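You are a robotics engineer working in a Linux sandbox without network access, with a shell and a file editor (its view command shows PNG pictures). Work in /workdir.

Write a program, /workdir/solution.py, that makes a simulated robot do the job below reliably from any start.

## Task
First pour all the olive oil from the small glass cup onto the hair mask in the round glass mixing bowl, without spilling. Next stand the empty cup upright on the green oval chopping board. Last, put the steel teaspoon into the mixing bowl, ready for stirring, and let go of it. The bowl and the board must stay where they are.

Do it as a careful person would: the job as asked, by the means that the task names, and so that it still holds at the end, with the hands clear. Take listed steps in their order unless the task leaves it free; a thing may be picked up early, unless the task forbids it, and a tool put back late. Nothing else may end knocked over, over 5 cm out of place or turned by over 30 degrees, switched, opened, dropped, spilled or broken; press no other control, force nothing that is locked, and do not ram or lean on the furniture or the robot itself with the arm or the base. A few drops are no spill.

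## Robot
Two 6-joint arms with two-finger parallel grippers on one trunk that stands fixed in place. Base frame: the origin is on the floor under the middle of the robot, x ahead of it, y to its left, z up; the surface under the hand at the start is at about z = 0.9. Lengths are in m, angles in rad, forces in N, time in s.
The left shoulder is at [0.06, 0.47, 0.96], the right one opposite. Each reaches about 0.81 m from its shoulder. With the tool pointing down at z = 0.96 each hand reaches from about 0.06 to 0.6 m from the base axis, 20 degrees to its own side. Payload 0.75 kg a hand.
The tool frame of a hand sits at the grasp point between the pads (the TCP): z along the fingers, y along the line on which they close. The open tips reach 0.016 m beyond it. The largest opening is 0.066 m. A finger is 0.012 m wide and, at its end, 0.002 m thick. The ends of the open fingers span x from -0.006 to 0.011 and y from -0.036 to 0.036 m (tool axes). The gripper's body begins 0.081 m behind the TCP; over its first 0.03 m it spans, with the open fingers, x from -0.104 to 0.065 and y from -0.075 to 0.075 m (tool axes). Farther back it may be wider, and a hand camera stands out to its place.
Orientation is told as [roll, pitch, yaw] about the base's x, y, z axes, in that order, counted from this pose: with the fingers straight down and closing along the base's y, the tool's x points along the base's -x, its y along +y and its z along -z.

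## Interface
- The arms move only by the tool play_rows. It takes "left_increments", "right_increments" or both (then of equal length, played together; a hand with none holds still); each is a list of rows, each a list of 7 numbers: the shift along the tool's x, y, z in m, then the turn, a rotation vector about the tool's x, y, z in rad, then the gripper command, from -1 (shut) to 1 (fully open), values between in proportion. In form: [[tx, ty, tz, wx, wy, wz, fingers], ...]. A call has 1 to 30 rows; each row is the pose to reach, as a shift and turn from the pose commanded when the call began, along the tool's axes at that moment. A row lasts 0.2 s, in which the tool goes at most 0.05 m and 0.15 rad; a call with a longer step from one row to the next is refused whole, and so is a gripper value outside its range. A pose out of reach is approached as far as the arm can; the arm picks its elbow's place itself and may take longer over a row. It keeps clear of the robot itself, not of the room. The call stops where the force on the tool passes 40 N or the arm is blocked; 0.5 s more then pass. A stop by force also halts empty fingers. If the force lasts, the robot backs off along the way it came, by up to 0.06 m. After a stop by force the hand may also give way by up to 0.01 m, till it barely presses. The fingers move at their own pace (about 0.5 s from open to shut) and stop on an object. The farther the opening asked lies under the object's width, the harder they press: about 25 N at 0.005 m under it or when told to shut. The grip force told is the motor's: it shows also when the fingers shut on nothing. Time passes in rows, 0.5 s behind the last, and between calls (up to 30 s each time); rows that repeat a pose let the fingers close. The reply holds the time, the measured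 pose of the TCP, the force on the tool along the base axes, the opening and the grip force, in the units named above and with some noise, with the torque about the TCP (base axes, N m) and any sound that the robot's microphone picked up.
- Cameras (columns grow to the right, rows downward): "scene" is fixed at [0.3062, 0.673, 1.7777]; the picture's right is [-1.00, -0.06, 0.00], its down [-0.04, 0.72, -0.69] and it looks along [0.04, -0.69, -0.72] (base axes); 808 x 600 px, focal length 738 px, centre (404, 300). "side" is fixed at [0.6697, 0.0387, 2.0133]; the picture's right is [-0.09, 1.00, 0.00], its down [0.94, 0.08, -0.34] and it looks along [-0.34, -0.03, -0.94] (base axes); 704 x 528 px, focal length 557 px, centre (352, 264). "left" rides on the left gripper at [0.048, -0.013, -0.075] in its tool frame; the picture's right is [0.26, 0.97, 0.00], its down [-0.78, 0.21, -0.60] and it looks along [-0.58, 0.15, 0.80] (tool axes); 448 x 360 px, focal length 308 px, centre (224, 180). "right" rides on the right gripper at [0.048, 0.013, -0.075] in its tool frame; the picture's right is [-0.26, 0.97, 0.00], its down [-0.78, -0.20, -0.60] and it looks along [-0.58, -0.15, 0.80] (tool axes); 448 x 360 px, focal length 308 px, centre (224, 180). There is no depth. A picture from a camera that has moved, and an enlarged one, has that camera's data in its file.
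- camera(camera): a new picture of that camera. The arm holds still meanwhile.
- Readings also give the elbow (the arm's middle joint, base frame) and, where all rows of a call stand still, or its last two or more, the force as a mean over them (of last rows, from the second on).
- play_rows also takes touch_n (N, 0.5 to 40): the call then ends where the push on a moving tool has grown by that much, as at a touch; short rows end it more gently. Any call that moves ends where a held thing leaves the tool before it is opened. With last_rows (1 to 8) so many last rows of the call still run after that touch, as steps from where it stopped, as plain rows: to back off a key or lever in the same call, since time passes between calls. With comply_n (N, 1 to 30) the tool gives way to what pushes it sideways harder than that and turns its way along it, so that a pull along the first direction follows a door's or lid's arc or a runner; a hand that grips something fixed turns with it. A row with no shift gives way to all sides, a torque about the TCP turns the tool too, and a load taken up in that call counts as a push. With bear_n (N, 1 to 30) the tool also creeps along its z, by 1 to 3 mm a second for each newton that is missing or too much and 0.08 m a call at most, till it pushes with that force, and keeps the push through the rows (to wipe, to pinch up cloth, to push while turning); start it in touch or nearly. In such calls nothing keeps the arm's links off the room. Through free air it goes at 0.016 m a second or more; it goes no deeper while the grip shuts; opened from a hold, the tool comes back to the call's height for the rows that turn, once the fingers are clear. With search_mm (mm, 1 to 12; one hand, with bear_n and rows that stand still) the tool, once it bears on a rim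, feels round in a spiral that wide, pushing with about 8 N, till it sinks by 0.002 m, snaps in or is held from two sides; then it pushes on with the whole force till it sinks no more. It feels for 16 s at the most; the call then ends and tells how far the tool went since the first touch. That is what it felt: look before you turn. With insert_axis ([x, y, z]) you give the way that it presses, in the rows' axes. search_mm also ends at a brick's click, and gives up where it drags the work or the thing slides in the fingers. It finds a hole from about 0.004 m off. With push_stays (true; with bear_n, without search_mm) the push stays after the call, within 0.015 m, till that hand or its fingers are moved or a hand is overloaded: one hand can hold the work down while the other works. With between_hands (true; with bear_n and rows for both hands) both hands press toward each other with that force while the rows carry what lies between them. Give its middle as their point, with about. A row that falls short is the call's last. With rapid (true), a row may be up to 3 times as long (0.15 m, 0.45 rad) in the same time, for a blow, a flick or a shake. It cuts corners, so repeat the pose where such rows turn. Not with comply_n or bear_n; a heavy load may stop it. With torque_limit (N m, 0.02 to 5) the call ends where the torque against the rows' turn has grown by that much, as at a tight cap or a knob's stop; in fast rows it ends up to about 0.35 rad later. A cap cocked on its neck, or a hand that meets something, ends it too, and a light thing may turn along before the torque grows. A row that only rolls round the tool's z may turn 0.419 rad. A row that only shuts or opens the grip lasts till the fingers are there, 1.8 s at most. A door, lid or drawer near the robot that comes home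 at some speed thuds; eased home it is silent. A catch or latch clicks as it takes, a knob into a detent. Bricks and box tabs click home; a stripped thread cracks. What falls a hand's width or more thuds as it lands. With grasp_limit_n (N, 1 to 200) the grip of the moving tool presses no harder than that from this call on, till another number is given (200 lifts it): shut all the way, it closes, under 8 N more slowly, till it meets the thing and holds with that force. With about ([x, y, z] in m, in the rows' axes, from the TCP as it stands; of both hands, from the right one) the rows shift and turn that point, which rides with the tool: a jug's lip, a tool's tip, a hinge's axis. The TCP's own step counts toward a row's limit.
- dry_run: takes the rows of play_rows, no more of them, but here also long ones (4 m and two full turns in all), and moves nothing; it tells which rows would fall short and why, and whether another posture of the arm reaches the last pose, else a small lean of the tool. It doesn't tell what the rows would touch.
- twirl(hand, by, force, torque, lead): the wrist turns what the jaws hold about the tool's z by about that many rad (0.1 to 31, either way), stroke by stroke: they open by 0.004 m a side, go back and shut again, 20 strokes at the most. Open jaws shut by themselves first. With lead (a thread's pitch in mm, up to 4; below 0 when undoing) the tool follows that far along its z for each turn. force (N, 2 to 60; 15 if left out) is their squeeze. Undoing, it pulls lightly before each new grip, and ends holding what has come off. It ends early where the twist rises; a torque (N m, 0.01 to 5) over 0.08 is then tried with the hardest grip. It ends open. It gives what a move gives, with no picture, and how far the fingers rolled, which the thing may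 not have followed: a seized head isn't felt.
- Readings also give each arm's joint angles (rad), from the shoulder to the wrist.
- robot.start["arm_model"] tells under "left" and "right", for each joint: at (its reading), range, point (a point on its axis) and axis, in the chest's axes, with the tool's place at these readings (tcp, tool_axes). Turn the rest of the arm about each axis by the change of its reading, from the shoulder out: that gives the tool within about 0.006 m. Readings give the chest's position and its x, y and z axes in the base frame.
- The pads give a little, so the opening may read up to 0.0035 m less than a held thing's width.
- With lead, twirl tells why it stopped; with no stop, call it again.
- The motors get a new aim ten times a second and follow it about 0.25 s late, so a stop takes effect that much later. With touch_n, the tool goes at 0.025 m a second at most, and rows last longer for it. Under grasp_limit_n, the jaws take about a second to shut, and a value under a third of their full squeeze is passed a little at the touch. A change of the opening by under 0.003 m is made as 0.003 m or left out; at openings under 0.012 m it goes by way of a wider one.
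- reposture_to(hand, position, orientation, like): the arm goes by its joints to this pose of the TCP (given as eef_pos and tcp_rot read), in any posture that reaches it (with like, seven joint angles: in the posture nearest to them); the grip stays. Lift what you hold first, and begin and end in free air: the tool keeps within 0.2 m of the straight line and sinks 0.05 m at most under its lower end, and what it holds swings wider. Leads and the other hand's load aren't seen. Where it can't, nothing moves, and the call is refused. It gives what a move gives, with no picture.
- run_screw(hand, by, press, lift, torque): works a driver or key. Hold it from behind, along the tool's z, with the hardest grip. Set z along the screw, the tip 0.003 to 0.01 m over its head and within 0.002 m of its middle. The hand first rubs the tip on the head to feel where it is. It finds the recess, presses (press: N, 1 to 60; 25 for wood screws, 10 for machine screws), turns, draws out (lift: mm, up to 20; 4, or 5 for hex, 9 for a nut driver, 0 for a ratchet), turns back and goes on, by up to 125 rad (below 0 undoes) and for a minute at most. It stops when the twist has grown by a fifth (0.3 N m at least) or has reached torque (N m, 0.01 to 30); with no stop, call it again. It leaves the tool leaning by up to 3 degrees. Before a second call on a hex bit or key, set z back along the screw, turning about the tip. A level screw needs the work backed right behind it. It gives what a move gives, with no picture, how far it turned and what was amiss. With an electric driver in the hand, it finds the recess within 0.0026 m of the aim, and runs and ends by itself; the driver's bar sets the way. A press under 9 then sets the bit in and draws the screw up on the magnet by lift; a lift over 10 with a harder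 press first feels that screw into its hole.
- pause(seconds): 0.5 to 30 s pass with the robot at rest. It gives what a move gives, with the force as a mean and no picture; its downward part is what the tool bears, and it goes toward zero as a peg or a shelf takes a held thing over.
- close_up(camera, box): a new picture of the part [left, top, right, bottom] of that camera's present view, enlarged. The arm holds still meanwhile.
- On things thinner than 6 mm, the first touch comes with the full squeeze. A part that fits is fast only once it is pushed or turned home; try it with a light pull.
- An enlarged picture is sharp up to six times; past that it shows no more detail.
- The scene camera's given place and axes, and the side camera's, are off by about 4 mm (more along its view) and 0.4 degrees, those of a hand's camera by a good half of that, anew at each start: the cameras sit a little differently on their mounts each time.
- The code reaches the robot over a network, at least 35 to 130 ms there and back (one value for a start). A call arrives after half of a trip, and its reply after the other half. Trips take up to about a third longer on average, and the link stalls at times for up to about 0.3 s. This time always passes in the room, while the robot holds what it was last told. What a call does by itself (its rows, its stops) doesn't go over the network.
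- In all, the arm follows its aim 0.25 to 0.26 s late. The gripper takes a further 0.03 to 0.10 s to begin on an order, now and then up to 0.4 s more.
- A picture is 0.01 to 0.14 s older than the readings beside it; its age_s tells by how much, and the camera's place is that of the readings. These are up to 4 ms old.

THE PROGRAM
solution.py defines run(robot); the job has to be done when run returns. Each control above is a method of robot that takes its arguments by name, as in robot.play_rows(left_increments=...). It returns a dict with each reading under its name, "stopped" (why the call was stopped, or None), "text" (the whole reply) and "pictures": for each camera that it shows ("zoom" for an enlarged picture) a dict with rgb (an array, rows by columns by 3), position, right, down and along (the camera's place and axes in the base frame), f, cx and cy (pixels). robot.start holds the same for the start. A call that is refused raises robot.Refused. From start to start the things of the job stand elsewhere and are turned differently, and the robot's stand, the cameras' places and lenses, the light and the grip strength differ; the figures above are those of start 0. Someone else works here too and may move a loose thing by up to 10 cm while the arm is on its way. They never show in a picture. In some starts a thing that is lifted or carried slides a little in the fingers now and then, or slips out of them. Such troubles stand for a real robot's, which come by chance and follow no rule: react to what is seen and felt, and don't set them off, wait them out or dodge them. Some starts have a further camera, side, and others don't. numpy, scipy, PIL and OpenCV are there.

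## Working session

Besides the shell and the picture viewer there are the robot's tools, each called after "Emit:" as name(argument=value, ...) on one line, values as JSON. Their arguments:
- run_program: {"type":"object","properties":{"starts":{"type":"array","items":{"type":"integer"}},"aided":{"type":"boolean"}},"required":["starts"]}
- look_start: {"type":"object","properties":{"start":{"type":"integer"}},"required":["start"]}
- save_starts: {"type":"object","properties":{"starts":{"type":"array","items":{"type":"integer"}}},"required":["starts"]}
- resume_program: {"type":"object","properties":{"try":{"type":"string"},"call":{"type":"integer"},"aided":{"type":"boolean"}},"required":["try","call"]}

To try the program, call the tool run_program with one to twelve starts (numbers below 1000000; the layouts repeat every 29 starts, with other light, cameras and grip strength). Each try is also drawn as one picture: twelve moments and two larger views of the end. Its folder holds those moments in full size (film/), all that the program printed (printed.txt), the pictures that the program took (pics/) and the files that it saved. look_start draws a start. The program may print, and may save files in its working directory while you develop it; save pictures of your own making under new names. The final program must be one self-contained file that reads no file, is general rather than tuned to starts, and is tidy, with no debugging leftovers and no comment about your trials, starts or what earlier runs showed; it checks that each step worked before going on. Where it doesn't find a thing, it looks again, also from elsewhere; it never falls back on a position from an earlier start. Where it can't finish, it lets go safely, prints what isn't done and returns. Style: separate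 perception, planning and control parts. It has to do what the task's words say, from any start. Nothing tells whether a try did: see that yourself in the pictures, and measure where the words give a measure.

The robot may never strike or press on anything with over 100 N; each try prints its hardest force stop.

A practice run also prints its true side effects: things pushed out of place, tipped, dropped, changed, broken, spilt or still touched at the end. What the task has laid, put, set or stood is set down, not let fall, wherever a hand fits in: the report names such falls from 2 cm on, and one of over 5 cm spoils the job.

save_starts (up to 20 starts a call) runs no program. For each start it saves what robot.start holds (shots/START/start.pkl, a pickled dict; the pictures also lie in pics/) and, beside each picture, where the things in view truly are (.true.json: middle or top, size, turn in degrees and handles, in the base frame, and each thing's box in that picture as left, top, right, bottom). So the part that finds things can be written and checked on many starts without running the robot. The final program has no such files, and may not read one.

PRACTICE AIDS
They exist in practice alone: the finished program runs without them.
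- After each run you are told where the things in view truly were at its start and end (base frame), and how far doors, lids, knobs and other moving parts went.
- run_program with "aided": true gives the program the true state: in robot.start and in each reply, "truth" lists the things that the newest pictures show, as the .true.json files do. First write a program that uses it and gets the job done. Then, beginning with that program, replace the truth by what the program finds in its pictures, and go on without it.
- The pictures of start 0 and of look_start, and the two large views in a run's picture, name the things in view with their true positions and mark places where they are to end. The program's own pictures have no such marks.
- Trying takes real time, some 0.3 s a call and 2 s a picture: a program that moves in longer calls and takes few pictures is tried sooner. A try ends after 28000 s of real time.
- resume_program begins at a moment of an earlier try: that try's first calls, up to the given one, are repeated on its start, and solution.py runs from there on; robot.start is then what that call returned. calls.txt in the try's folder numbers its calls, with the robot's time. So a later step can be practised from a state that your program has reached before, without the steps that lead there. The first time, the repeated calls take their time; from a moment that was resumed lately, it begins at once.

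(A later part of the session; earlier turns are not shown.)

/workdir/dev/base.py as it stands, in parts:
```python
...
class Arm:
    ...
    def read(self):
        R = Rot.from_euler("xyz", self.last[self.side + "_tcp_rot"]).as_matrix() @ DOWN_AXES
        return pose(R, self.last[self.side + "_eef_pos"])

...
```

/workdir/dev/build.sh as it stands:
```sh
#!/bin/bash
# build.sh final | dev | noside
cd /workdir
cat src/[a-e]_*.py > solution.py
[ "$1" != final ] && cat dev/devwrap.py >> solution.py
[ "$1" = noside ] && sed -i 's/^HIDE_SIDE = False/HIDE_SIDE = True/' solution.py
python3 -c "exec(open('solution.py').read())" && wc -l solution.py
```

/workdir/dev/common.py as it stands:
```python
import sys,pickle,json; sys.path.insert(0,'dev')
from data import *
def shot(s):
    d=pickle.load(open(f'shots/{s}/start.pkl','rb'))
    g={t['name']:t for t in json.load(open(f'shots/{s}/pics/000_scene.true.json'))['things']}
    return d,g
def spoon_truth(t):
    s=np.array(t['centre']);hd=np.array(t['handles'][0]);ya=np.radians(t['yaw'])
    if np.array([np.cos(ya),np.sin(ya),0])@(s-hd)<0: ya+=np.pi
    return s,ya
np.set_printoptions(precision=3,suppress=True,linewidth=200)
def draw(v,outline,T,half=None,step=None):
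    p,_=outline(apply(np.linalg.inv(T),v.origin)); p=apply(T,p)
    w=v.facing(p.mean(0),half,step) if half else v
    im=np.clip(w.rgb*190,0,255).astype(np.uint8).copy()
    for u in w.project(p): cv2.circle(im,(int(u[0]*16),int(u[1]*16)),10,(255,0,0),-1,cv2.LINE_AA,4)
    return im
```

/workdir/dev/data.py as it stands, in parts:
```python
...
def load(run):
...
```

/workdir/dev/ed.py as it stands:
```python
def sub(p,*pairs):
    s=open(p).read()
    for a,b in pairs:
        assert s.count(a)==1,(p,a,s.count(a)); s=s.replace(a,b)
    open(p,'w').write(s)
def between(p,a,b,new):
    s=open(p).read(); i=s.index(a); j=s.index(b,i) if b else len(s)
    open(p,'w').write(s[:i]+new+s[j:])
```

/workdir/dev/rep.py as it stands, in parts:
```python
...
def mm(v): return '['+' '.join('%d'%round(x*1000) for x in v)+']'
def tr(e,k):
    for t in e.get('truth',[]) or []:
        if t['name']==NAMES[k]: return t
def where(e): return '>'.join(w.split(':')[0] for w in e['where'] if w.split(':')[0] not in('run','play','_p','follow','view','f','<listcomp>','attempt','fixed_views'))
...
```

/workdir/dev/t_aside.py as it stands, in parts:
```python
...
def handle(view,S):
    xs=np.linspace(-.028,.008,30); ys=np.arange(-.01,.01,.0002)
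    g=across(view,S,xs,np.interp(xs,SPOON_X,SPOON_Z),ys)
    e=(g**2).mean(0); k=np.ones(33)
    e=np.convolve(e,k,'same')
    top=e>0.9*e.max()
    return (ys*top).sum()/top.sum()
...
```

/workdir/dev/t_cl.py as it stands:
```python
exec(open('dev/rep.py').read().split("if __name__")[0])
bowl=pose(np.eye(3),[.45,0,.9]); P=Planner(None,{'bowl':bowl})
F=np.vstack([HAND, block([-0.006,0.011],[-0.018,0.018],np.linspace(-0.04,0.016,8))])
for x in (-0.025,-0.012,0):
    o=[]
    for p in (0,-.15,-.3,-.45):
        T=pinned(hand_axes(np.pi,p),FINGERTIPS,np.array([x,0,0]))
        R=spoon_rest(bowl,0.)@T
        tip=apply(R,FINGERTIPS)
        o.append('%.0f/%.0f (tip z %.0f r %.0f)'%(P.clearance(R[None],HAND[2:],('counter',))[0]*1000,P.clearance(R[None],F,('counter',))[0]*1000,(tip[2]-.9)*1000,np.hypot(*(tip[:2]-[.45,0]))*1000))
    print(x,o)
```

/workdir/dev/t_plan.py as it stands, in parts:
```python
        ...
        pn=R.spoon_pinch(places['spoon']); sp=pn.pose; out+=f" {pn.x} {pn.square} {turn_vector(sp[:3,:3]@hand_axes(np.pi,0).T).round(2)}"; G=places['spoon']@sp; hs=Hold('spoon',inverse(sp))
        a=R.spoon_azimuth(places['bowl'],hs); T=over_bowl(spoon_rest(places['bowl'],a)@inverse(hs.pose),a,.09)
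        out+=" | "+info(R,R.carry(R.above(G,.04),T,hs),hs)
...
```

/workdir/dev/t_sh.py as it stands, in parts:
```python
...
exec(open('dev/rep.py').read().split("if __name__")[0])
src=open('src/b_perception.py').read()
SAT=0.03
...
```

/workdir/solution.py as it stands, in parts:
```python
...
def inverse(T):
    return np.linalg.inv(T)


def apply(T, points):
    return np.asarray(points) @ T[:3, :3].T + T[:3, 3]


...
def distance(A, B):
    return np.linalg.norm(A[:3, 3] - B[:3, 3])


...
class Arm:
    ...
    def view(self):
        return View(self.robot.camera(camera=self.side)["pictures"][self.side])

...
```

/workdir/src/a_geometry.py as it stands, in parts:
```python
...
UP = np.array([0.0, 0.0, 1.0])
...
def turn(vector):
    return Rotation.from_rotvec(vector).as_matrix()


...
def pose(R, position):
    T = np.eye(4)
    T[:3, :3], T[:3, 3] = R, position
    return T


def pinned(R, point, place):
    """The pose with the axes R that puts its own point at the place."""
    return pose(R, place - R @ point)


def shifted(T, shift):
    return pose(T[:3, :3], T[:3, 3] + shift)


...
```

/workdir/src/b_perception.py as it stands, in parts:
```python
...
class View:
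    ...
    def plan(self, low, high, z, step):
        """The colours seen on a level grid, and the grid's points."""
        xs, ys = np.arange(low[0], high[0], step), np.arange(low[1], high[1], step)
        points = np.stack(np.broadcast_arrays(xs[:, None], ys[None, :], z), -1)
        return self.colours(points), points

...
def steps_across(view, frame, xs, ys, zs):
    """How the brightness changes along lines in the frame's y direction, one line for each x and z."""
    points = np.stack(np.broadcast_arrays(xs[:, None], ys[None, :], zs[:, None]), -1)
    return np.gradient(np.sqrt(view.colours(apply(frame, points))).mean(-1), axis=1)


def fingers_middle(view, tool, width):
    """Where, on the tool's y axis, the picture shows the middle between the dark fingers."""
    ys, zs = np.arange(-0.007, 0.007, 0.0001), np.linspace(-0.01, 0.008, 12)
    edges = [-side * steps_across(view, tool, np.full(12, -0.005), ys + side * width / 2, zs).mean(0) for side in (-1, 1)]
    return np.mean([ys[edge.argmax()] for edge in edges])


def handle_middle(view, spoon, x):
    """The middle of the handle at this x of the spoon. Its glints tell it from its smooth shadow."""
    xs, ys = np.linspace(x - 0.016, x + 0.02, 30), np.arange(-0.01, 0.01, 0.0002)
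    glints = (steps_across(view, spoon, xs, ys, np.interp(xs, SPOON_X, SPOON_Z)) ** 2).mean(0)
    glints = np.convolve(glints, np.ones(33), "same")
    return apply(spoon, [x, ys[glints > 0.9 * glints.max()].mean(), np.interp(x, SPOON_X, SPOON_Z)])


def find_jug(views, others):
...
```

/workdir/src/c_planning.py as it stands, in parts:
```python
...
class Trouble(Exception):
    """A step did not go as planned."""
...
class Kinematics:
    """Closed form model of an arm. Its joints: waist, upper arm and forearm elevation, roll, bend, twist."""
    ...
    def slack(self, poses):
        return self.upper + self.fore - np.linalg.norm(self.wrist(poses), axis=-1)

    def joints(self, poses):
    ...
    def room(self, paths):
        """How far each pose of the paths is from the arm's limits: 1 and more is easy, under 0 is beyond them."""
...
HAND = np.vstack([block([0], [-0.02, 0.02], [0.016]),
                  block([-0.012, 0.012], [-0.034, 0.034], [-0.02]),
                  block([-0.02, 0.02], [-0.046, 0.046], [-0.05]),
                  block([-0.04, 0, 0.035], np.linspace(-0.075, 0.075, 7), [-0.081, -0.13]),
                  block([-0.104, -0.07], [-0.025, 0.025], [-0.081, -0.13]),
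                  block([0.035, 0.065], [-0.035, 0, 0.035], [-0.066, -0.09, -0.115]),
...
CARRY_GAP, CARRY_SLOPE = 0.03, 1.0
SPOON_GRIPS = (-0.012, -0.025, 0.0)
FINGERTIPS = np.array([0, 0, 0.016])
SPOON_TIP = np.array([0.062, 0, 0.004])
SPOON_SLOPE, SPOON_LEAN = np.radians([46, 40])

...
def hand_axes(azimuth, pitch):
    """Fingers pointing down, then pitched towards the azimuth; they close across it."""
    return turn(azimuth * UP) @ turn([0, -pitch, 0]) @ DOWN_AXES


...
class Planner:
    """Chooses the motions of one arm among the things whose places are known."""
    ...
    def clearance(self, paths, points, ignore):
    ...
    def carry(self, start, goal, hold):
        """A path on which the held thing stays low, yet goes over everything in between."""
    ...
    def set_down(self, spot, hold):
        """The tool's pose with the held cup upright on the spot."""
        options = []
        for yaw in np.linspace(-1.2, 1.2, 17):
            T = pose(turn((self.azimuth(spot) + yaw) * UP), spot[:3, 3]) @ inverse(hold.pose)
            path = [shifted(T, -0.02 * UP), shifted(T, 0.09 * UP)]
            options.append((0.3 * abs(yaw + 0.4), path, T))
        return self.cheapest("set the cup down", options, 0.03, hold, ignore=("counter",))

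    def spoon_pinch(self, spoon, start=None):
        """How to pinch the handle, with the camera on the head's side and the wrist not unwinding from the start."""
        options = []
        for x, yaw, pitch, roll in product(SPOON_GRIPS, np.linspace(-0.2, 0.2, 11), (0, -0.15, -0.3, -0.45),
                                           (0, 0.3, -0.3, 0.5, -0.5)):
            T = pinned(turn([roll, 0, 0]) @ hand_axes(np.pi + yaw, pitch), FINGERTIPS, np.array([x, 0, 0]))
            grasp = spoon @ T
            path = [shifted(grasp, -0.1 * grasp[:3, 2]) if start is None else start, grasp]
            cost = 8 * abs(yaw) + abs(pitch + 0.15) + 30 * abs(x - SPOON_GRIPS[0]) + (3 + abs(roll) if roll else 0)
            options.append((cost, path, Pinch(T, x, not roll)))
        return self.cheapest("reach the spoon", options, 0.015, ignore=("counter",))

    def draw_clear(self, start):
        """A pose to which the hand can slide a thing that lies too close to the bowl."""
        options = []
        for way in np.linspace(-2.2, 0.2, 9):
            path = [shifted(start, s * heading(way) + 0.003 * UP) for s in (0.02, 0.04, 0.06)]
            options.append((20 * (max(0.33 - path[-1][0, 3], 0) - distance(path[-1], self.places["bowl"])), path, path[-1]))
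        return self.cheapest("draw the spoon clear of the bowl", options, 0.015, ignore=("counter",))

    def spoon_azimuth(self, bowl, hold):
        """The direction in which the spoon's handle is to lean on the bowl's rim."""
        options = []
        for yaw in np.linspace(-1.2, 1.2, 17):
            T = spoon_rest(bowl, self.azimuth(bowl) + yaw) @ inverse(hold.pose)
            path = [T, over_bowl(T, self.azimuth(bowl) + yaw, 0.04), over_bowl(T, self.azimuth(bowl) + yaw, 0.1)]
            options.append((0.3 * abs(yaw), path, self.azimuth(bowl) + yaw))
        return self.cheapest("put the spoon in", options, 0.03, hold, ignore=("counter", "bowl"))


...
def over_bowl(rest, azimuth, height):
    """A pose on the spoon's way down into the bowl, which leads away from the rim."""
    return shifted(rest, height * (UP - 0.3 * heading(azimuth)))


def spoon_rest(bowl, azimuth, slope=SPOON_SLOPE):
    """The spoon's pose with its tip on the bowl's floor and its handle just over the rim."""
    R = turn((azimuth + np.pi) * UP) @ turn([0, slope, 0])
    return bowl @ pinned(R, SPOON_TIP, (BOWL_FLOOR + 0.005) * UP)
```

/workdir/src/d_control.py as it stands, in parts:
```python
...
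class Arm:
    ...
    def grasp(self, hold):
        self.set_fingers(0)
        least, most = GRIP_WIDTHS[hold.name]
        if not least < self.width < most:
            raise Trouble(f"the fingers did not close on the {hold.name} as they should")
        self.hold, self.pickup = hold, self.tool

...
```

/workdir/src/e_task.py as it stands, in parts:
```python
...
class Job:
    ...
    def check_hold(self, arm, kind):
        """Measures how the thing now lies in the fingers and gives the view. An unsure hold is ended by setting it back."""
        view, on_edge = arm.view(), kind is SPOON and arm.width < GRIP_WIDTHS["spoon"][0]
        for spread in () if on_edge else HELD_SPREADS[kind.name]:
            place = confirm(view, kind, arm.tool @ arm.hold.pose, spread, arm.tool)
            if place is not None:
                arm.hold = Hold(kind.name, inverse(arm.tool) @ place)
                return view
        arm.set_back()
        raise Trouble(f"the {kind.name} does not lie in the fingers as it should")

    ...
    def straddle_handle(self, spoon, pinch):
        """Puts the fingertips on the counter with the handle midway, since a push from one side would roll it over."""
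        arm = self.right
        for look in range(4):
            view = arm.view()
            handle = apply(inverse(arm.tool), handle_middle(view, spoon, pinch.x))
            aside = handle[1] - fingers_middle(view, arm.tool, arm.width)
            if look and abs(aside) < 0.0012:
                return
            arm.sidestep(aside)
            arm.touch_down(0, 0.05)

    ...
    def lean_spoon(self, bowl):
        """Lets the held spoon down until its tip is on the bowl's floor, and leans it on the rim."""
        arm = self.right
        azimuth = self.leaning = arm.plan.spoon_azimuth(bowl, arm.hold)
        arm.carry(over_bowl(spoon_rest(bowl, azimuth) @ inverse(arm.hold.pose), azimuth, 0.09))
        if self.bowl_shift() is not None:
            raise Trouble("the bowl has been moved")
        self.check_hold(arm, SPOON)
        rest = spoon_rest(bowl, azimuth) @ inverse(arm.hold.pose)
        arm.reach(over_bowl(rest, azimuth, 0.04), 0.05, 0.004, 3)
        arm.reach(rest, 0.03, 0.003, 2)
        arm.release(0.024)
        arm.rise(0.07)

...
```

```bash
cd /workdir; python3 - <<'E'
exec(open('dev/ed.py').read())
sub('src/c_planning.py',
("SPOON_GRIPS = (-0.012, -0.025, 0.0)\n",
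"""# Where on the handle and at what pitch to grip, best first. Each leaves the hand clear of the bowl's rim in the end.
SPOON_GRIPS = [(-0.012, -0.15), (-0.012, -0.3), (-0.012, 0), (-0.012, -0.45), (-0.025, -0.15), (-0.025, 0),
               (-0.025, -0.3), (0, -0.3), (0, -0.45)]
"""),
("""        for x, yaw, pitch, roll in product(SPOON_GRIPS, np.linspace(-0.2, 0.2, 11), (0, -0.15, -0.3, -0.45),
                                           (0, 0.3, -0.3, 0.5, -0.5)):
""","""        yaws, rolls = np.linspace(-0.2, 0.2, 11), (0, 0.3, -0.3, 0.5, -0.5)
        for (rank, (x, pitch)), yaw, roll in product(enumerate(SPOON_GRIPS), yaws, rolls):
"""),
("""            cost = 8 * abs(yaw) + abs(pitch + 0.15) + 30 * abs(x - SPOON_GRIPS[0]) + (3 + abs(roll) if roll else 0)
""","""            cost = 0.1 * rank + 8 * abs(yaw) + (3 + abs(roll) if roll else 0)
"""),
("""            options.append((20 * (max(0.33 - path[-1][0, 3], 0) - distance(path[-1], self.places["bowl"])), path, path[-1]))
""","""            near_edge = max(0.33 - path[-1][0, 3], 0)
            options.append((20 * (near_edge - distance(path[-1], self.places["bowl"])), path, path[-1]))
"""))
sub('src/b_perception.py',
('''    """The middle of the handle at this x of the spoon. Its glints tell it from its smooth shadow."""''',
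 '''    """The middle of the handle at this x of the spoon, or None. Its glints tell it from its smooth shadow."""'''),
("""    glints = np.convolve(glints, np.ones(33), "same")
""","""    glints = np.convolve(glints, np.ones(33), "same")
    if glints.max() < 0.008:
        return None
"""),
("""    ys, zs = np.arange(-0.007, 0.007, 0.0001), np.linspace(-0.01, 0.008, 12)
    edges = [-side * steps_across(view, tool, np.full(12, -0.005), ys + side * width / 2, zs).mean(0) for side in (-1, 1)]
""","""    xs, ys, zs = np.full(12, -0.005), np.arange(-0.007, 0.007, 0.0001), np.linspace(-0.01, 0.008, 12)
    edges = [-side * steps_across(view, tool, xs, ys + side * width / 2, zs).mean(0) for side in (-1, 1)]
"""))
sub('src/e_task.py',
("""            handle = apply(inverse(arm.tool), handle_middle(view, spoon, pinch.x))
            aside = handle[1] - fingers_middle(view, arm.tool, arm.width)
""","""            handle = handle_middle(view, spoon, pinch.x)
            if handle is None:
                raise Trouble("the spoon's handle does not show between the fingers")
            aside = apply(inverse(arm.tool), handle)[1] - fingers_middle(view, arm.tool, arm.width)
"""),
('''"""Measures how the thing now lies in the fingers and gives the view. An unsure hold is ended by setting it back."""''',
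 '''"""Measures how the thing now lies in the fingers and gives the view. If in doubt, sets the thing back."""'''))
E
python3 dev/t_plan.py | sed -E 's/pour.*\| (room[^|]*)\| (room.*)/\1 | \2/' | cut -c1-170; dev/build.sh final; awk 'length>120' solution.py; dev/build.sh dev
```

```text
0 room 1.1 clr 33 low 60/60/105 dq 0.06 -0.012 True [-0.   -0.15  0.  ]  | room 2.0 clr 30 low 41/81/105 dq 0.14 1.0s
1 room 1.1 clr 31 low 60/60/105 dq 0.06 -0.012 True [-0.   -0.15  0.  ]  | room 1.3 clr 30 low 41/86/105 dq 0.09 1.0s
2 room 1.4 clr 30 low 60/60/105 dq 0.05 -0.012 True [-0.   -0.15  0.  ]  | room 1.6 clr 30 low 41/94/105 dq 0.09 0.9s
3 room 1.1 clr 31 low 60/60/105 dq 0.06 -0.012 True [0. 0. 0.]  | room 1.6 clr 30 low 82/97/105 dq 0.08 0.9s
4 room 1.5 clr 31 low 60/60/105 dq 0.05 -0.012 True [-0.   -0.15  0.  ]  | room 0.6 clr 30 low 36/48/104 dq 0.12 1.0s
5 room 1.1 clr 31 low 60/60/105 dq 0.06 -0.012 True [0. 0. 0.]  | room 1.6 clr 30 low 74/99/107 dq 0.08 1.0s
6 room 1.5 clr 31 low 60/60/105 dq 0.05 -0.012 True [0. 0. 0.]  | room 1.0 clr 30 low 69/98/105 dq 0.08 1.0s
7 room 1.5 clr 31 low 60/60/105 dq 0.05 -0.012 True [-0.   -0.15  0.  ]  | room 0.6 clr 30 low 41/58/104 dq 0.13 1.1s
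8 room 0.8 clr 31 low 60/60/105 dq 0.05 -0.012 True [-0.   -0.15  0.  ]  | room 0.6 clr 31 low 41/78/104 dq 0.07 1.1s
9 room 1.2 clr 30 low 60/60/105 dq 0.05 -0.012 True [0. 0. 0.]  | room 1.6 clr 30 low 40/65/104 dq 0.07 1.0s
10 room 0.8 clr 32 low 60/60/105 dq 0.05 -0.012 True [0. 0. 0.]  | room 1.7 clr 30 low 85/101/106 dq 0.15 1.1s
11 room 1.3 clr 30 low 60/60/105 dq 0.05 -0.012 True [-0.   -0.15  0.  ]  | room 1.3 clr 30 low 41/87/105 dq 0.09 1.6s
12 room 1.3 clr 30 low 60/60/105 dq 0.04 -0.012 True [-0.   -0.15  0.  ]  | room 1.9 clr 31 low 43/89/105 dq 0.10 0.9s
13 room 1.4 clr 31 low 60/60/105 dq 0.04 -0.012 True [-0.   -0.15  0.  ]  | room 0.5 clr 31 low 38/56/104 dq 0.08 1.0s
14 room 1.4 clr 30 low 60/60/105 dq 0.05 -0.012 True [-0.  -0.3  0. ]  | room 0.6 clr 30 low 44/73/103 dq 0.12 1.0s
15 room 0.8 clr 32 low 60/60/105 dq 0.05 -0.012 True [-0.   -0.15  0.  ]  | room 2.1 clr 30 low 41/71/105 dq 0.09 0.9s
16 room 1.5 clr 31 low 60/60/105 dq 0.05 -0.012 True [0. 0. 0.]  | room 1.5 clr 23 low 55/92/104 dq 0.07 0.9s
17 room 1.3 clr 30 low 60/60/105 dq 0.05 -0.012 True [-0.   -0.15  0.  ]  | room 1.5 clr 30 low 41/94/105 dq 0.09 0.9s
18 room 1.0 clr 30 low 60/60/105 dq 0.06 -0.012 True [-0.   -0.15  0.  ]  | room 1.8 clr 30 low 41/94/105 dq 0.08 0.9s
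19 room 1.5 clr 30 low 60/60/105 dq 0.06 -0.012 True [-0.   -0.15  0.  ]  | room 2.0 clr 30 low 42/94/104 dq 0.08 0.9s
20 room 1.4 clr 31 low 60/60/105 dq 0.05 -0.012 True [-0.   -0.15  0.  ]  | room 0.6 clr 31 low 41/68/104 dq 0.08 0.8s
21 room 1.6 clr 30 low 60/60/105 dq 0.04 -0.012 True [-0.   -0.15  0.  ]  | room 1.5 clr 30 low 41/85/105 dq 0.07 0.9s
22 room 1.5 clr 31 low 60/60/105 dq 0.05 -0.012 True [-0.   -0.15  0.  ]  | room 0.9 clr 30 low 76/92/105 dq 0.07 0.9s
23 room 1.8 clr 31 low 60/60/105 dq 0.04 -0.012 True [-0.   -0.15  0.  ]  | room 1.9 clr 30 low 36/51/105 dq 0.11 0.9s
24 room 1.4 clr 30 low 60/60/105 dq 0.05 -0.012 True [-0.   -0.15  0.  ]  | room 1.3 clr 30 low 41/94/105 dq 0.08 0.9s
25 room 1.0 clr 30 low 60/60/105 dq 0.06 -0.012 False [ 0.3  -0.15 -0.02]  | room 0.9 clr 27 low 41/92/105 dq 0.08 1.0s
26 room 1.1 clr 31 low 60/60/105 dq 0.06 -0.012 True [-0.   -0.15  0.  ]  | room 1.2 clr 30 low 41/94/105 dq 0.09 0.9s
27 room 1.0 clr 31 low 60/60/105 dq 0.06 -0.012 True [-0.   -0.15  0.  ]  | room 1.9 clr 30 low 44/97/105 dq 0.07 1.0s
28 room 1.5 clr 31 low 60/60/105 dq 0.05 -0.012 True [0. 0. 0.]  | room 1.1 clr 30 low 63/97/105 dq 0.08 0.9s
1142 solution.py
1183 solution.py
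```

```bash
cd /workdir; cat > dev/t_25.py <<'E'
for f in 'a_geometry c_planning'.split(): exec(open(f'src/{f}.py').read())
exec(open('dev/common.py').read())
import sys
s=int(sys.argv[1]); d,g=shot(s)
P=lambda n,yaw=0:pose(turn(yaw*UP),[*g[n]['centre'][:2],.9])
sp,ya=spoon_truth(g['teaspoon'])
places=dict(bowl=P('glass mixing bowl'),board=P('oval chopping board'),spoon=P('teaspoon',ya)); places['jug']=shifted(places['board'],[.213,-.455,0])
print(places['bowl'][:2,3],places['spoon'][:2,3],np.degrees(ya),places['jug'][:2,3])
R=Planner(Kinematics(d['arm_model']['right'],np.array(d['chest position'])),places)
for x in (-.025,-.012,0):
  for p in (.3,.15,0,-.15,-.3):
    T=pinned(hand_axes(np.pi,p),FINGERTIPS,np.array([x,0,0])); G=places['spoon']@T
    path=np.array([shifted(G,-.1*G[:3,2]),G])
    cl={n:R.clearance(path,HAND,('counter',*(set(places)-{n}))).min()*1000 for n in('bowl','jug')}
    print(x,p,R.kin.room(path).round(2),{k:round(v) for k,v in cl.items()},R.kin.joints(path)[1].round(2),R.kin.slack(path).round(3))
E
python3 dev/t_25.py 25
```

```text
[ 0.45  -0.068] [ 0.56  -0.285] -91.0 [ 0.733 -0.167]
-0.025 0.3 [1.01 1.76] {'bowl': 83, 'jug': 19} [ 0.28  0.74 -0.2   0.3   1.29 -1.34] [0.039 0.065]
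-0.025 0.15 [0.54 1.42] {'bowl': 64, 'jug': 9} [ 0.34  0.7  -0.15  0.14  1.37 -1.24] [0.023 0.054]
-0.025 0 [0.06 1.06] {'bowl': 47, 'jug': 1} [ 0.4   0.65 -0.1   0.    1.48 -1.16] [0.006 0.041]
-0.025 -0.15 [-0.44  0.71] {'bowl': 31, 'jug': -10} [ 0.45  0.57 -0.04 -0.13  1.6  -1.1 ] [-0.011  0.029]
-0.025 -0.3 [-0.93  0.35] {'bowl': 23, 'jug': -14} [ 0.5   0.48  0.02 -0.26  1.73 -1.08] [-0.028  0.016]
-0.012 0.3 [1.09 1.86] {'bowl': 91, 'jug': 28} [ 0.26  0.75 -0.21  0.3   1.29 -1.37] [0.042 0.069]
-0.012 0.15 [0.65 1.54] {'bowl': 72, 'jug': 17} [ 0.32  0.72 -0.16  0.14  1.36 -1.26] [0.027 0.058]
-0.012 0 [0.19 1.21] {'bowl': 55, 'jug': 8} [ 0.38  0.67 -0.11  0.    1.46 -1.18] [0.011 0.046]
-0.012 -0.15 [-0.28  0.86] {'bowl': 40, 'jug': -6} [ 0.43  0.61 -0.07 -0.14  1.57 -1.12] [-0.006  0.034]
-0.012 -0.3 [-0.75  0.52] {'bowl': 31, 'jug': -13} [ 0.48  0.52 -0.02 -0.26  1.69 -1.09] [-0.022  0.022]
0 0.3 [1.16 1.95] {'bowl': 99, 'jug': 37} [ 0.24  0.76 -0.22  0.3   1.28 -1.39] [0.044 0.072]
0 0.15 [0.74 1.64] {'bowl': 81, 'jug': 26} [ 0.3   0.74 -0.17  0.15  1.35 -1.29] [0.03  0.062]
0 0 [0.3  1.33] {'bowl': 63, 'jug': 16} [ 0.35  0.69 -0.13  0.    1.44 -1.2 ] [0.015 0.05 ]
0 -0.15 [-0.14  1.  ] {'bowl': 48, 'jug': -1} [ 0.41  0.63 -0.09 -0.14  1.54 -1.14] [-0.001  0.039]
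0 -0.3 [-0.59  0.68] {'bowl': 39, 'jug': -11} [ 0.46  0.56 -0.05 -0.27  1.66 -1.1 ] [-0.017  0.028]
```

```bash
cd /workdir; python3 - <<'E'
exec(open('dev/ed.py').read())
sub('src/c_planning.py',
("(-0.025, -0.3), (0, -0.3), (0, -0.45)]","(-0.025, 0.15), (-0.025, -0.3), (0, -0.3), (0, -0.45)]"),
("path = [shifted(grasp, -0.1 * grasp[:3, 2]) if start is None else start, grasp]","path = [shifted(grasp, -0.07 * grasp[:3, 2]) if start is None else start, grasp]"))
E
sed -i 's/for p in (0,-.15,-.3,-.45)/for p in (.15,0,-.15)/' dev/t_cl.py; python3 dev/t_cl.py; python3 dev/t_plan.py | sed -E 's/pour.*dq [0-9.]* (-?0[0-9.]* [TF].*)/\1/' | cut -c1-100 | grep -v '0.012 True \[-0.   -0.15  0.  \]'; dev/build.sh dev
```

```text
-0.025 ['7/5 (tip z 70 r 63)', '20/4 (tip z 70 r 63)', '32/3 (tip z 70 r 63)']
-0.012 ['-2/-2 (tip z 60 r 54)', '11/11 (tip z 60 r 54)', '20/10 (tip z 60 r 54)']
0 ['-6/-6 (tip z 52 r 46)', '4/4 (tip z 52 r 46)', '9/9 (tip z 52 r 46)']
3 -0.012 True [0. 0. 0.] | room 1.6 clr 30 low 82/97/105 dq 0.08 0.9s
5 -0.012 True [0. 0. 0.] | room 1.6 clr 30 low 74/99/107 dq 0.08 1.0s
6 -0.012 True [0. 0. 0.] | room 1.0 clr 30 low 69/98/105 dq 0.08 0.8s
9 -0.012 True [0. 0. 0.] | room 1.6 clr 30 low 40/65/104 dq 0.07 1.0s
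10 -0.012 True [0. 0. 0.] | room 1.7 clr 30 low 85/101/106 dq 0.15 0.9s
14 -0.012 True [-0.  -0.3  0. ] | room 0.6 clr 30 low 44/73/103 dq 0.12 1.0s
16 -0.012 True [0. 0. 0.] | room 1.5 clr 23 low 55/92/104 dq 0.07 0.8s
25 -0.025 True [0.   0.15 0.  ] | room 1.5 clr 23 low 41/84/106 dq 0.15 0.9s
28 -0.012 True [0. 0. 0.] | room 1.1 clr 30 low 63/97/105 dq 0.08 0.9s
1183 solution.py
```

```bash
cd /workdir; python3 - <<'E'
exec(open('dev/ed.py').read())
sub('src/c_planning.py',
("SPOON_SLOPE, SPOON_LEAN = np.radians([46, 40])","SPOON_SLOPES, SPOON_LEAN = np.radians([46, 49, 52, 55]), np.radians(40)"),
("""# Where on the handle and at what pitch to grip, best first. Each leaves the hand clear of the bowl's rim in the end.
""","""# Where on the handle and at what pitch to grip, best first.
"""),
('''    def spoon_azimuth(self, bowl, hold):''','''    def put_in(self, bowl, azimuth, hold):
        """The tool's pose to let the spoon go in: no steeper than the hand needs to stay clear of the rim."""
        poses = np.array([spoon_rest(bowl, azimuth, slope) @ inverse(hold.pose) for slope in SPOON_SLOPES])
        return poses[np.minimum(self.clearance(poses, HAND, ("counter",)), 0.015).argmax()]

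    def spoon_azimuth(self, bowl, hold):'''),
("""        for yaw in np.linspace(-1.2, 1.2, 17):
            T = spoon_rest(bowl, self.azimuth(bowl) + yaw) @ inverse(hold.pose)
            path = [T, over_bowl(T, self.azimuth(bowl) + yaw, 0.04), over_bowl(T, self.azimuth(bowl) + yaw, 0.1)]
            options.append((0.3 * abs(yaw), path, self.azimuth(bowl) + yaw))
""","""        for yaw in np.linspace(-1.2, 1.2, 17):
            azimuth = self.azimuth(bowl) + yaw
            path = [over_bowl(self.put_in(bowl, azimuth, hold), azimuth, height) for height in (0, 0.04, 0.1)]
            options.append((0.3 * abs(yaw), path, azimuth))
"""),
('''def spoon_rest(bowl, azimuth, slope=SPOON_SLOPE):
    """The spoon's pose with its tip on the bowl's floor and its handle just over the rim."""''',
'''def spoon_rest(bowl, azimuth, slope):
    """The spoon's pose with its tip on the bowl's floor and its handle rising towards the azimuth."""'''))
sub('src/e_task.py',
("arm.carry(over_bowl(spoon_rest(bowl, azimuth) @ inverse(arm.hold.pose), azimuth, 0.09))","arm.carry(over_bowl(arm.plan.put_in(bowl, azimuth, arm.hold), azimuth, 0.09))"),
("rest = spoon_rest(bowl, azimuth) @ inverse(arm.hold.pose)","rest = arm.plan.put_in(bowl, azimuth, arm.hold)"))
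sub('dev/t_plan.py',("T=over_bowl(spoon_rest(places['bowl'],a)@inverse(hs.pose),a,.09)","T0=R.put_in(places['bowl'],a,hs); T=over_bowl(T0,a,.09); out+=' slope %.0f gap %.0f'%(np.degrees(np.arcsin(-(T0@hs.pose)[2,0])),1000*R.clearance(T0[None],HAND,('counter',))[0])"))
E
python3 dev/t_plan.py | sed -E 's/pour.*dq [0-9.]* (-?0[0-9.]* [TF].*)/\1/' | cut -c1-110 | grep -v '0.012 True \[-0.   -0.15  0.  \] slope 46'; dev/build.sh dev
```

```text
0 -0.012 True [-0.   -0.15  0.  ] slope 49 gap 16 | room 1.8 clr 30 low 41/78/103 dq 0.15 0.9s
1 -0.012 True [-0.   -0.15  0.  ] slope 49 gap 16 | room 1.5 clr 30 low 41/85/104 dq 0.09 0.9s
2 -0.012 True [-0.   -0.15  0.  ] slope 49 gap 16 | room 1.8 clr 30 low 41/93/104 dq 0.09 0.9s
3 -0.012 True [0. 0. 0.] slope 46 gap 11 | room 1.6 clr 30 low 82/97/105 dq 0.08 0.9s
4 -0.012 True [-0.   -0.15  0.  ] slope 49 gap 16 | room 0.9 clr 30 low 35/47/105 dq 0.13 0.8s
5 -0.012 True [0. 0. 0.] slope 46 gap 11 | room 1.6 clr 30 low 74/99/107 dq 0.08 0.9s
6 -0.012 True [0. 0. 0.] slope 46 gap 11 | room 1.0 clr 30 low 69/98/105 dq 0.08 0.8s
7 -0.012 True [-0.   -0.15  0.  ] slope 49 gap 16 | room 0.9 clr 30 low 41/82/105 dq 0.09 0.9s
8 -0.012 True [-0.   -0.15  0.  ] slope 49 gap 16 | room 0.9 clr 31 low 41/75/105 dq 0.06 0.8s
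9 -0.012 True [0. 0. 0.] slope 46 gap 11 | room 1.6 clr 30 low 40/65/104 dq 0.07 0.9s
10 -0.012 True [0. 0. 0.] slope 46 gap 11 | room 1.7 clr 30 low 85/101/106 dq 0.15 0.9s
11 -0.012 True [-0.   -0.15  0.  ] slope 49 gap 16 | room 1.5 clr 30 low 41/87/104 dq 0.10 1.0s
12 -0.012 True [-0.   -0.15  0.  ] slope 49 gap 16 | room 0.9 clr 30 low 57/95/104 dq 0.10 0.9s
13 -0.012 True [-0.   -0.15  0.  ] slope 49 gap 16 | room 0.8 clr 30 low 37/50/105 dq 0.08 0.9s
14 -0.012 True [-0.  -0.3  0. ] slope 49 gap 17 | room 0.9 clr 30 low 68/92/103 dq 0.11 0.9s
15 -0.012 True [-0.   -0.15  0.  ] slope 49 gap 16 | room 1.9 clr 30 low 39/65/103 dq 0.09 0.9s
16 -0.012 True [0. 0. 0.] slope 46 gap 11 | room 1.5 clr 23 low 55/92/104 dq 0.07 0.8s
17 -0.012 True [-0.   -0.15  0.  ] slope 49 gap 16 | room 1.7 clr 30 low 41/92/104 dq 0.09 0.9s
18 -0.012 True [-0.   -0.15  0.  ] slope 49 gap 16 | room 1.7 clr 30 low 41/93/106 dq 0.09 0.8s
19 -0.012 True [-0.   -0.15  0.  ] slope 49 gap 16 | room 1.7 clr 30 low 41/93/104 dq 0.09 0.9s
20 -0.012 True [-0.   -0.15  0.  ] slope 49 gap 16 | room 0.9 clr 30 low 39/62/105 dq 0.09 0.9s
21 -0.012 True [-0.   -0.15  0.  ] slope 49 gap 16 | room 0.9 clr 30 low 45/97/106 dq 0.09 0.9s
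22 -0.012 True [-0.   -0.15  0.  ] slope 49 gap 16 | room 1.3 clr 31 low 77/92/105 dq 0.07 0.8s
23 -0.012 True [-0.   -0.15  0.  ] slope 49 gap 16 | room 1.9 clr 30 low 35/47/104 dq 0.11 0.9s
24 -0.012 True [-0.   -0.15  0.  ] slope 49 gap 16 | room 1.4 clr 30 low 41/92/104 dq 0.09 0.8s
25 -0.025 True [0.   0.15 0.  ] slope 46 gap 6 | room 1.5 clr 23 low 41/84/106 dq 0.15 0.9s
26 -0.012 True [-0.   -0.15  0.  ] slope 49 gap 16 | room 1.4 clr 30 low 41/93/104 dq 0.09 0.8s
27 -0.012 True [-0.   -0.15  0.  ] slope 49 gap 16 | room 1.7 clr 30 low 45/95/104 dq 0.09 0.9s
28 -0.012 True [0. 0. 0.] slope 46 gap 11 | room 1.1 clr 30 low 63/97/105 dq 0.08 0.9s
1188 solution.py
```

Emit:
run_program(starts=[54,61,62,65,71,72], aided=true)

```text
start 54: the program ran to its end; ended at 164 s after 110 calls; force stops 0; side effects: none; picture: runs/021_start54/film.png
truly, at the start (base frame, m): small glass cup middle [0.515, 0.108, 0.925], turned 5.0 degrees; glass mixing bowl middle [0.45, -0.068, 0.936], turned 168.0 degrees; green chopping board top [0.535, 0.29, 0.905], turned 0.0 degrees; teaspoon middle [0.56, -0.285, 0.907], turned -91.0 degrees; probe thermometer middle [0.575, -0.59, 0.907], turned -90.0 degrees; oval chopping board middle [0.52, 0.288, 0.902], turned 0.0 degrees; piece of avocado middle [0.621, 0.566, 0.917], turned -150.0 degrees; piece of avocado middle [0.615, 0.613, 0.915], turned -70.0 degrees; inner ring knob middle [0.671, -0.394, 0.958], turned to 0.0 degrees (shut 0.0, open 150.0); side plate middle [0.65, 0.59, 0.91], turned -90.0 degrees; piece of avocado middle [0.655, 0.595, 0.917], turned -15.0 degrees; piece of avocado middle [0.672, 0.555, 0.917], turned 60.0 degrees
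truly, at the end (base frame, m): small glass cup middle [0.527, 0.301, 0.93], turned 6.0 degrees; glass mixing bowl middle [0.45, -0.068, 0.936], turned 168.0 degrees; green chopping board top [0.535, 0.29, 0.905], turned 0.0 degrees; teaspoon middle [0.491, -0.048, 0.949], turned -153.0 degrees; probe thermometer middle [0.575, -0.59, 0.907], turned -90.0 degrees; oval chopping board middle [0.52, 0.288, 0.902], turned 0.0 degrees; piece of avocado middle [0.621, 0.566, 0.917], turned -150.0 degrees; piece of avocado middle [0.615, 0.613, 0.915], turned -70.0 degrees; inner ring knob middle [0.671, -0.394, 0.958], turned to 0.0 degrees (shut 0.0, open 150.0); side plate middle [0.65, 0.59, 0.91], turned -90.0 degrees; piece of avocado middle [0.655, 0.595, 0.917], turned -15.0 degrees; piece of avocado middle [0.672, 0.555, 0.917], turned 60.0 degrees; outer ring knob middle [0.641, -0.692, 0.958], turned to 0.0 degrees (shut 0.0, open 150.0)
truly, parts that move: inner ring knob turns from 0 (shut) to 150 (open) degrees: 0 at the start, 0 to 0 on the way, 0 at the end; blender speed dial turns from 0 (shut) to 100 (open) degrees: 0 at the start, 0 to 0 on the way, 0 at the end; blender drive coupling turns from 0 (shut) to 360 (open) degrees: -0 at the start, -0 to -0 on the way, -0 at the end; outer ring knob turns from 0 (shut) to 150 (open) degrees: 0 at the start, 0 to 0 on the way, 0 at the end
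Done: the oil is poured, the cup stands on the board, the teaspoon is in the bowl.

start 61: the program ran to its end; ended at 171 s after 121 calls; force stops 0; side effects: none; picture: runs/021_start61/film.png
truly, at the start (base frame, m): small glass cup middle [0.477, 0.103, 0.925], turned -108.0 degrees; glass mixing bowl middle [0.47, -0.05, 0.936], turned -90.0 degrees; green chopping board top [0.485, 0.29, 0.905], turned 0.0 degrees; teaspoon middle [0.482, -0.218, 0.907], turned -73.0 degrees; probe thermometer middle [0.525, -0.59, 0.907], turned -90.0 degrees; oval chopping board middle [0.47, 0.288, 0.902], turned 0.0 degrees; piece of avocado middle [0.571, 0.566, 0.917], turned -150.0 degrees; piece of avocado middle [0.565, 0.613, 0.915], turned -70.0 degrees; inner ring knob middle [0.621, -0.394, 0.958], turned to 0.0 degrees (shut 0.0, open 150.0); side plate middle [0.6, 0.59, 0.91], turned -90.0 degrees; piece of avocado middle [0.605, 0.595, 0.917], turned -15.0 degrees; piece of avocado middle [0.622, 0.555, 0.917], turned 60.0 degrees; outer ring knob middle [0.591, -0.692, 0.958], turned to 0.0 degrees (shut 0.0, open 150.0); piece of avocado middle [0.614, 0.633, 0.919], turned 140.0 degrees; piece of avocado middle [0.646, 0.585, 0.917], turned -80.0 degrees
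truly, at the end (base frame, m): small glass cup middle [0.469, 0.294, 0.93], turned -100.0 degrees; glass mixing bowl middle [0.47, -0.05, 0.936], turned -90.0 degrees; green chopping board top [0.485, 0.29, 0.905], turned 0.0 degrees; teaspoon middle [0.497, -0.018, 0.948], turned -133.0 degrees; probe thermometer middle [0.525, -0.59, 0.907], turned -90.0 degrees; oval chopping board middle [0.47, 0.288, 0.902], turned 0.0 degrees; piece of avocado middle [0.571, 0.566, 0.917], turned -150.0 degrees; inner ring knob middle [0.621, -0.394, 0.958], turned to 0.0 degrees (shut 0.0, open 150.0); piece of avocado middle [0.565, 0.613, 0.915], turned -70.0 degrees; side plate middle [0.6, 0.59, 0.91], turned -90.0 degrees; piece of avocado middle [0.605, 0.595, 0.917], turned -15.0 degrees; piece of avocado middle [0.622, 0.555, 0.917], turned 60.0 degrees; outer ring knob middle [0.591, -0.692, 0.958], turned to 0.0 degrees (shut 0.0, open 150.0); piece of avocado middle [0.614, 0.633, 0.919], turned 140.0 degrees; piece of avocado middle [0.646, 0.585, 0.917], turned -80.0 degrees
truly, parts that move: inner ring knob turns from 0 (shut) to 150 (open) degrees: 0 at the start, 0 to 0 on the way, 0 at the end; outer ring knob turns from 0 (shut) to 150 (open) degrees: 0 at the start, 0 to 0 on the way, 0 at the end; blender speed dial turns from 0 (shut) to 100 (open) degrees: 0 at the start, 0 to 0 on the way, 0 at the end; blender drive coupling turns from 0 (shut) to 360 (open) degrees: -0 at the start, -0 to -0 on the way, -0 at the end
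Done: the oil is poured, the cup stands on the board, the teaspoon is in the bowl.

start 62: the program ran to its end; ended at 173 s after 107 calls; force stops 0; side effects: none; picture: runs/021_start62/film.png
truly, at the start (base frame, m): small glass cup middle [0.45, 0.145, 0.925], turned -4.0 degrees; glass mixing bowl middle [0.47, 0.0, 0.936], turned -90.0 degrees; green chopping board top [0.485, 0.34, 0.905], turned 0.0 degrees; teaspoon middle [0.43, -0.282, 0.907], turned 15.0 degrees; oval chopping board middle [0.47, 0.338, 0.902], turned 0.0 degrees; probe thermometer middle [0.525, -0.54, 0.907], turned -90.0 degrees; piece of avocado middle [0.571, 0.616, 0.917], turned -150.0 degrees; outer ring knob middle [0.591, -0.642, 0.958], turned to 0.0 degrees (shut 0.0, open 150.0); inner ring knob middle [0.621, -0.344, 0.958], turned to 0.0 degrees (shut 0.0, open 150.0); piece of avocado middle [0.565, 0.663, 0.915], turned -70.0 degrees; piece of avocado middle [0.622, 0.605, 0.917], turned 60.0 degrees; side plate middle [0.6, 0.64, 0.91], turned -90.0 degrees; piece of avocado middle [0.605, 0.645, 0.917], turned -15.0 degrees
truly, at the end (base frame, m): small glass cup middle [0.473, 0.329, 0.93], turned 7.0 degrees; glass mixing bowl middle [0.47, 0.0, 0.936], turned -90.0 degrees; green chopping board top [0.485, 0.34, 0.905], turned 0.0 degrees; teaspoon middle [0.491, 0.032, 0.947], turned -133.0 degrees; probe thermometer middle [0.525, -0.54, 0.907], turned -90.0 degrees; oval chopping board middle [0.47, 0.338, 0.902], turned 0.0 degrees; outer ring knob middle [0.591, -0.642, 0.958], turned to 0.0 degrees (shut 0.0, open 150.0); piece of avocado middle [0.571, 0.616, 0.917], turned -150.0 degrees; inner ring knob middle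 [0.621, -0.344, 0.958], turned to 0.0 degrees (shut 0.0, open 150.0); piece of avocado middle [0.565, 0.663, 0.915], turned -70.0 degrees; piece of avocado middle [0.622, 0.605, 0.917], turned 60.0 degrees; side plate middle [0.6, 0.64, 0.91], turned -90.0 degrees
truly, parts that move: outer ring knob turns from 0 (shut) to 150 (open) degrees: 0 at the start, 0 to 0 on the way, 0 at the end; inner ring knob turns from 0 (shut) to 150 (open) degrees: 0 at the start, 0 to 0 on the way, 0 at the end; blender speed dial turns from 0 (shut) to 100 (open) degrees: 0 at the start, 0 to 0 on the way, 0 at the end
Done: the oil is poured, the cup stands on the board, the teaspoon is in the bowl.

start 65: the program ran to its end; ended at 172 s after 114 calls; force stops 0; side effects: none; picture: runs/021_start65/film.png
truly, at the start (base frame, m): small glass cup middle [0.438, 0.147, 0.925], turned -92.0 degrees; glass mixing bowl middle [0.47, 0.0, 0.936], turned -90.0 degrees; green chopping board top [0.485, 0.34, 0.905], turned 0.0 degrees; teaspoon middle [0.39, -0.15, 0.907], turned -21.0 degrees; probe thermometer middle [0.525, -0.54, 0.907], turned -90.0 degrees; oval chopping board middle [0.47, 0.338, 0.902], turned 0.0 degrees; outer ring knob middle [0.591, -0.642, 0.958], turned to 0.0 degrees (shut 0.0, open 150.0); inner ring knob middle [0.621, -0.344, 0.958], turned to 0.0 degrees (shut 0.0, open 150.0)
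truly, at the end (base frame, m): small glass cup middle [0.46, 0.342, 0.93], turned -88.0 degrees; glass mixing bowl middle [0.47, 0.0, 0.936], turned -90.0 degrees; green chopping board top [0.485, 0.34, 0.905], turned 0.0 degrees; teaspoon middle [0.482, 0.031, 0.946], turned -125.0 degrees; probe thermometer middle [0.525, -0.54, 0.907], turned -90.0 degrees; oval chopping board middle [0.47, 0.338, 0.902], turned 0.0 degrees; outer ring knob middle [0.591, -0.642, 0.958], turned to 0.0 degrees (shut 0.0, open 150.0); inner ring knob middle [0.621, -0.344, 0.958], turned to 0.0 degrees (shut 0.0, open 150.0); side plate middle [0.6, 0.64, 0.91], turned -90.0 degrees
truly, parts that move: outer ring knob turns from 0 (shut) to 150 (open) degrees: 0 at the start, 0 to 0 on the way, 0 at the end; inner ring knob turns from 0 (shut) to 150 (open) degrees: 0 at the start, 0 to 0 on the way, 0 at the end; blender speed dial turns from 0 (shut) to 100 (open) degrees: 0 at the start, 0 to 0 on the way, 0 at the end
Done: the oil is poured, the cup stands on the board, the teaspoon is in the bowl.

start 71: the program ran to its end; ended at 172 s after 115 calls; force stops 0; side effects: none; picture: runs/021_start71/film.png
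truly, at the start (base frame, m): small glass cup middle [0.5, 0.155, 0.925], turned -90.0 degrees; glass mixing bowl middle [0.457, 0.015, 0.936], turned -1.0 degrees; green chopping board top [0.485, 0.34, 0.905], turned 0.0 degrees; teaspoon middle [0.41, -0.304, 0.907], turned -50.0 degrees; oval chopping board middle [0.47, 0.338, 0.902], turned 0.0 degrees; probe thermometer middle [0.525, -0.54, 0.907], turned -90.0 degrees; piece of avocado middle [0.571, 0.616, 0.917], turned -150.0 degrees; outer ring knob middle [0.591, -0.642, 0.958], turned to 0.0 degrees (shut 0.0, open 150.0); inner ring knob middle [0.621, -0.344, 0.958], turned to 0.0 degrees (shut 0.0, open 150.0); piece of avocado middle [0.565, 0.663, 0.915], turned -70.0 degrees; piece of avocado middle [0.622, 0.605, 0.917], turned 60.0 degrees; side plate middle [0.6, 0.64, 0.91], turned -90.0 degrees; piece of avocado middle [0.605, 0.645, 0.917], turned -15.0 degrees; piece of avocado middle [0.614, 0.683, 0.919], turned 140.0 degrees
truly, at the end (base frame, m): small glass cup middle [0.467, 0.343, 0.93], turned -99.0 degrees; glass mixing bowl middle [0.457, 0.015, 0.936], turned -1.0 degrees; green chopping board top [0.485, 0.34, 0.905], turned 0.0 degrees; teaspoon middle [0.472, 0.051, 0.947], turned -131.0 degrees; probe thermometer middle [0.525, -0.54, 0.907], turned -90.0 degrees; oval chopping board middle [0.47, 0.338, 0.902], turned 0.0 degrees; outer ring knob middle [0.591, -0.642, 0.958], turned to 0.0 degrees (shut 0.0, open 150.0); piece of avocado middle [0.571, 0.616, 0.917], turned -150.0 degrees; inner ring knob middle [0.621, -0.344, 0.958], turned to 0.0 degrees (shut 0.0, open 150.0); piece of avocado middle [0.565, 0.663, 0.915], turned -70.0 degrees; piece of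 avocado middle [0.622, 0.605, 0.917], turned 60.0 degrees; side plate middle [0.6, 0.64, 0.91], turned -90.0 degrees; piece of avocado middle [0.605, 0.645, 0.917], turned -15.0 degrees
truly, parts that move: outer ring knob turns from 0 (shut) to 150 (open) degrees: 0 at the start, 0 to 0 on the way, 0 at the end; inner ring knob turns from 0 (shut) to 150 (open) degrees: 0 at the start, 0 to 0 on the way, 0 at the end; blender speed dial turns from 0 (shut) to 100 (open) degrees: 0 at the start, 0 to 0 on the way, 0 at the end; blender drive coupling turns from 0 (shut) to 360 (open) degrees: -0 at the start, -0 to -0 on the way, -0 at the end
Done: the oil is poured, the cup stands on the board, the teaspoon is in the bowl.

start 72: the program ran to its end; ended at 171 s after 112 calls; force stops 0; side effects: none; picture: runs/021_start72/film.png
truly, at the start (base frame, m): small glass cup middle [0.462, 0.155, 0.925], turned -94.0 degrees; glass mixing bowl middle [0.442, -0.025, 0.936], turned 170.0 degrees; green chopping board top [0.535, 0.34, 0.905], turned 0.0 degrees; teaspoon middle [0.425, -0.162, 0.907], turned 12.0 degrees; oval chopping board middle [0.52, 0.338, 0.902], turned 0.0 degrees; probe thermometer middle [0.575, -0.54, 0.907], turned -90.0 degrees; piece of avocado middle [0.621, 0.616, 0.917], turned -150.0 degrees; outer ring knob middle [0.641, -0.642, 0.958], turned to 0.0 degrees (shut 0.0, open 150.0); piece of avocado middle [0.615, 0.663, 0.915], turned -70.0 degrees; inner ring knob middle [0.671, -0.344, 0.958], turned to 0.0 degrees (shut 0.0, open 150.0)
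truly, at the end (base frame, m): small glass cup middle [0.524, 0.348, 0.93], turned -68.0 degrees; glass mixing bowl middle [0.442, -0.025, 0.936], turned 170.0 degrees; green chopping board top [0.535, 0.34, 0.905], turned 0.0 degrees; teaspoon middle [0.469, 0.012, 0.949], turned -128.0 degrees; oval chopping board middle [0.52, 0.338, 0.902], turned 0.0 degrees; probe thermometer middle [0.575, -0.54, 0.907], turned -90.0 degrees; piece of avocado middle [0.621, 0.616, 0.917], turned -150.0 degrees; outer ring knob middle [0.641, -0.642, 0.958], turned to 0.0 degrees (shut 0.0, open 150.0); inner ring knob middle [0.671, -0.344, 0.958], turned to 0.0 degrees (shut 0.0, open 150.0)
truly, parts that move: outer ring knob turns from 0 (shut) to 150 (open) degrees: 0 at the start, 0 to 0 on the way, 0 at the end; inner ring knob turns from 0 (shut) to 150 (open) degrees: 0 at the start, 0 to 0 on the way, 0 at the end; blender speed dial turns from 0 (shut) to 100 (open) degrees: 0 at the start, 0 to 0 on the way, 0 at the end
Done: the oil is poured, the cup stands on the board, the teaspoon is in the bowl.
```

```bash
cd /workdir; python3 - <<'E'
exec(open('dev/ed.py').read())
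sub('src/c_planning.py',("np.radians([46, 49, 52, 55])","np.radians([46, 49, 43])"),
('''"""The tool's pose to let the spoon go in: no steeper than the hand needs to stay clear of the rim."""''',
 '''"""The tool's pose for letting the spoon go, at a slope that leaves the hand clear of the rim."""'''))
E
cat > dev/t_sum.py <<'E'
import sys,glob
exec(open('dev/rep.py').read().split("if __name__")[0])
for pat in sys.argv[1:]:
  for d in sorted(glob.glob('runs/'+pat)):
    L=pickle.load(open(d+'/log.pkl','rb')); o=d[5:]+' '+('side' if 'side' in L[0]['pictures'] else 'noside')
    o+=' '+' '.join(n for e in L for n in e['notes'] if n.startswith('oil'))
    for i,e in enumerate(L):
        w=where(e)
        if w.endswith('stand_cup>release>set_fingers') and tr(e,'cup'):
            j=i-1; a=tr(L[j],'cup'); b=tr(e,'cup'); o+=f" | cup {a and (mm(a['foot_top_z']),a['tilt'])}->{mm(b['foot_top_z'])},{b['tilt']}"
        if w.endswith('lean_spoon>release>set_fingers') and tr(e,'spoon'):
            a=tr(L[i-1],'spoon'); b=tr(e,'spoon'); o+=f" | spoon {a and (mm(a['centre'][2:]),a['tilt'])}->{mm(b['centre'][2:])},{b['tilt']}"
    F=max((np.linalg.norm(e[s+'_contact_force']),where(e)[-24:]) for e in L for s in('left','right') if s+'_contact_force' in e)
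    o+=' | F %.0f %s'%F
    o+=' | '+' '.join('%.2f'%max(f['score'] for f in e['fits']) for e in L if e['fits'] and where(e).endswith(('recheck','check_hold','spoon_in_bowl')))
    print(o)
E
python3 dev/t_sum.py '021_*'
```

```text
021_start54 side oil 0.00 | cup ('[904 957]', 1)->[905 956],0 | spoon ('[958]', 45)->[949],40 | F 34 pour_oil>tip_cup | 0.20 0.26 0.28 0.24 0.30 0.17 0.17 0.42 0.40 0.37
021_start61 side oil 0.00 | cup ('[904 959]', 3)->[905 956],0 | spoon ('[957]', 46)->[948],39 | F 31 ring_cup_over_bowl>carry | 0.15 0.25 0.31 0.26 0.28 0.17 0.15 0.37 0.41 0.28
021_start62 side oil 0.00 | cup ('[905 956]', 1)->[905 956],0 | spoon ('[956]', 49)->[947],38 | F 31 pour_oil>tip_cup | 0.20 0.24 0.26 0.29 0.28 0.21 0.25 0.36 0.36 0.34
021_start65 side oil 0.00 | cup ('[903 961]', 5)->[905 956],0 | spoon ('[959]', 52)->[946],36 | F 28 t_spoon>lean_spoon>carry | 0.25 0.24 0.28 0.25 0.25 0.27 0.21 0.32 0.43 0.34
021_start71 side oil 0.00 | cup ('[904 957]', 1)->[905 956],0 | spoon ('[962]', 47)->[947],38 | F 33 t_spoon>lean_spoon>carry | 0.22 0.27 0.32 0.33 0.31 0.15 0.16 0.37 0.35 0.35
021_start72 side oil 0.00 | cup ('[905 956]', 1)->[905 956],0 | spoon ('[957]', 48)->[949],40 | F 28 t_spoon>lean_spoon>carry | 0.20 0.26 0.27 0.27 0.31 0.20 0.21 0.37 0.37 0.33
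```

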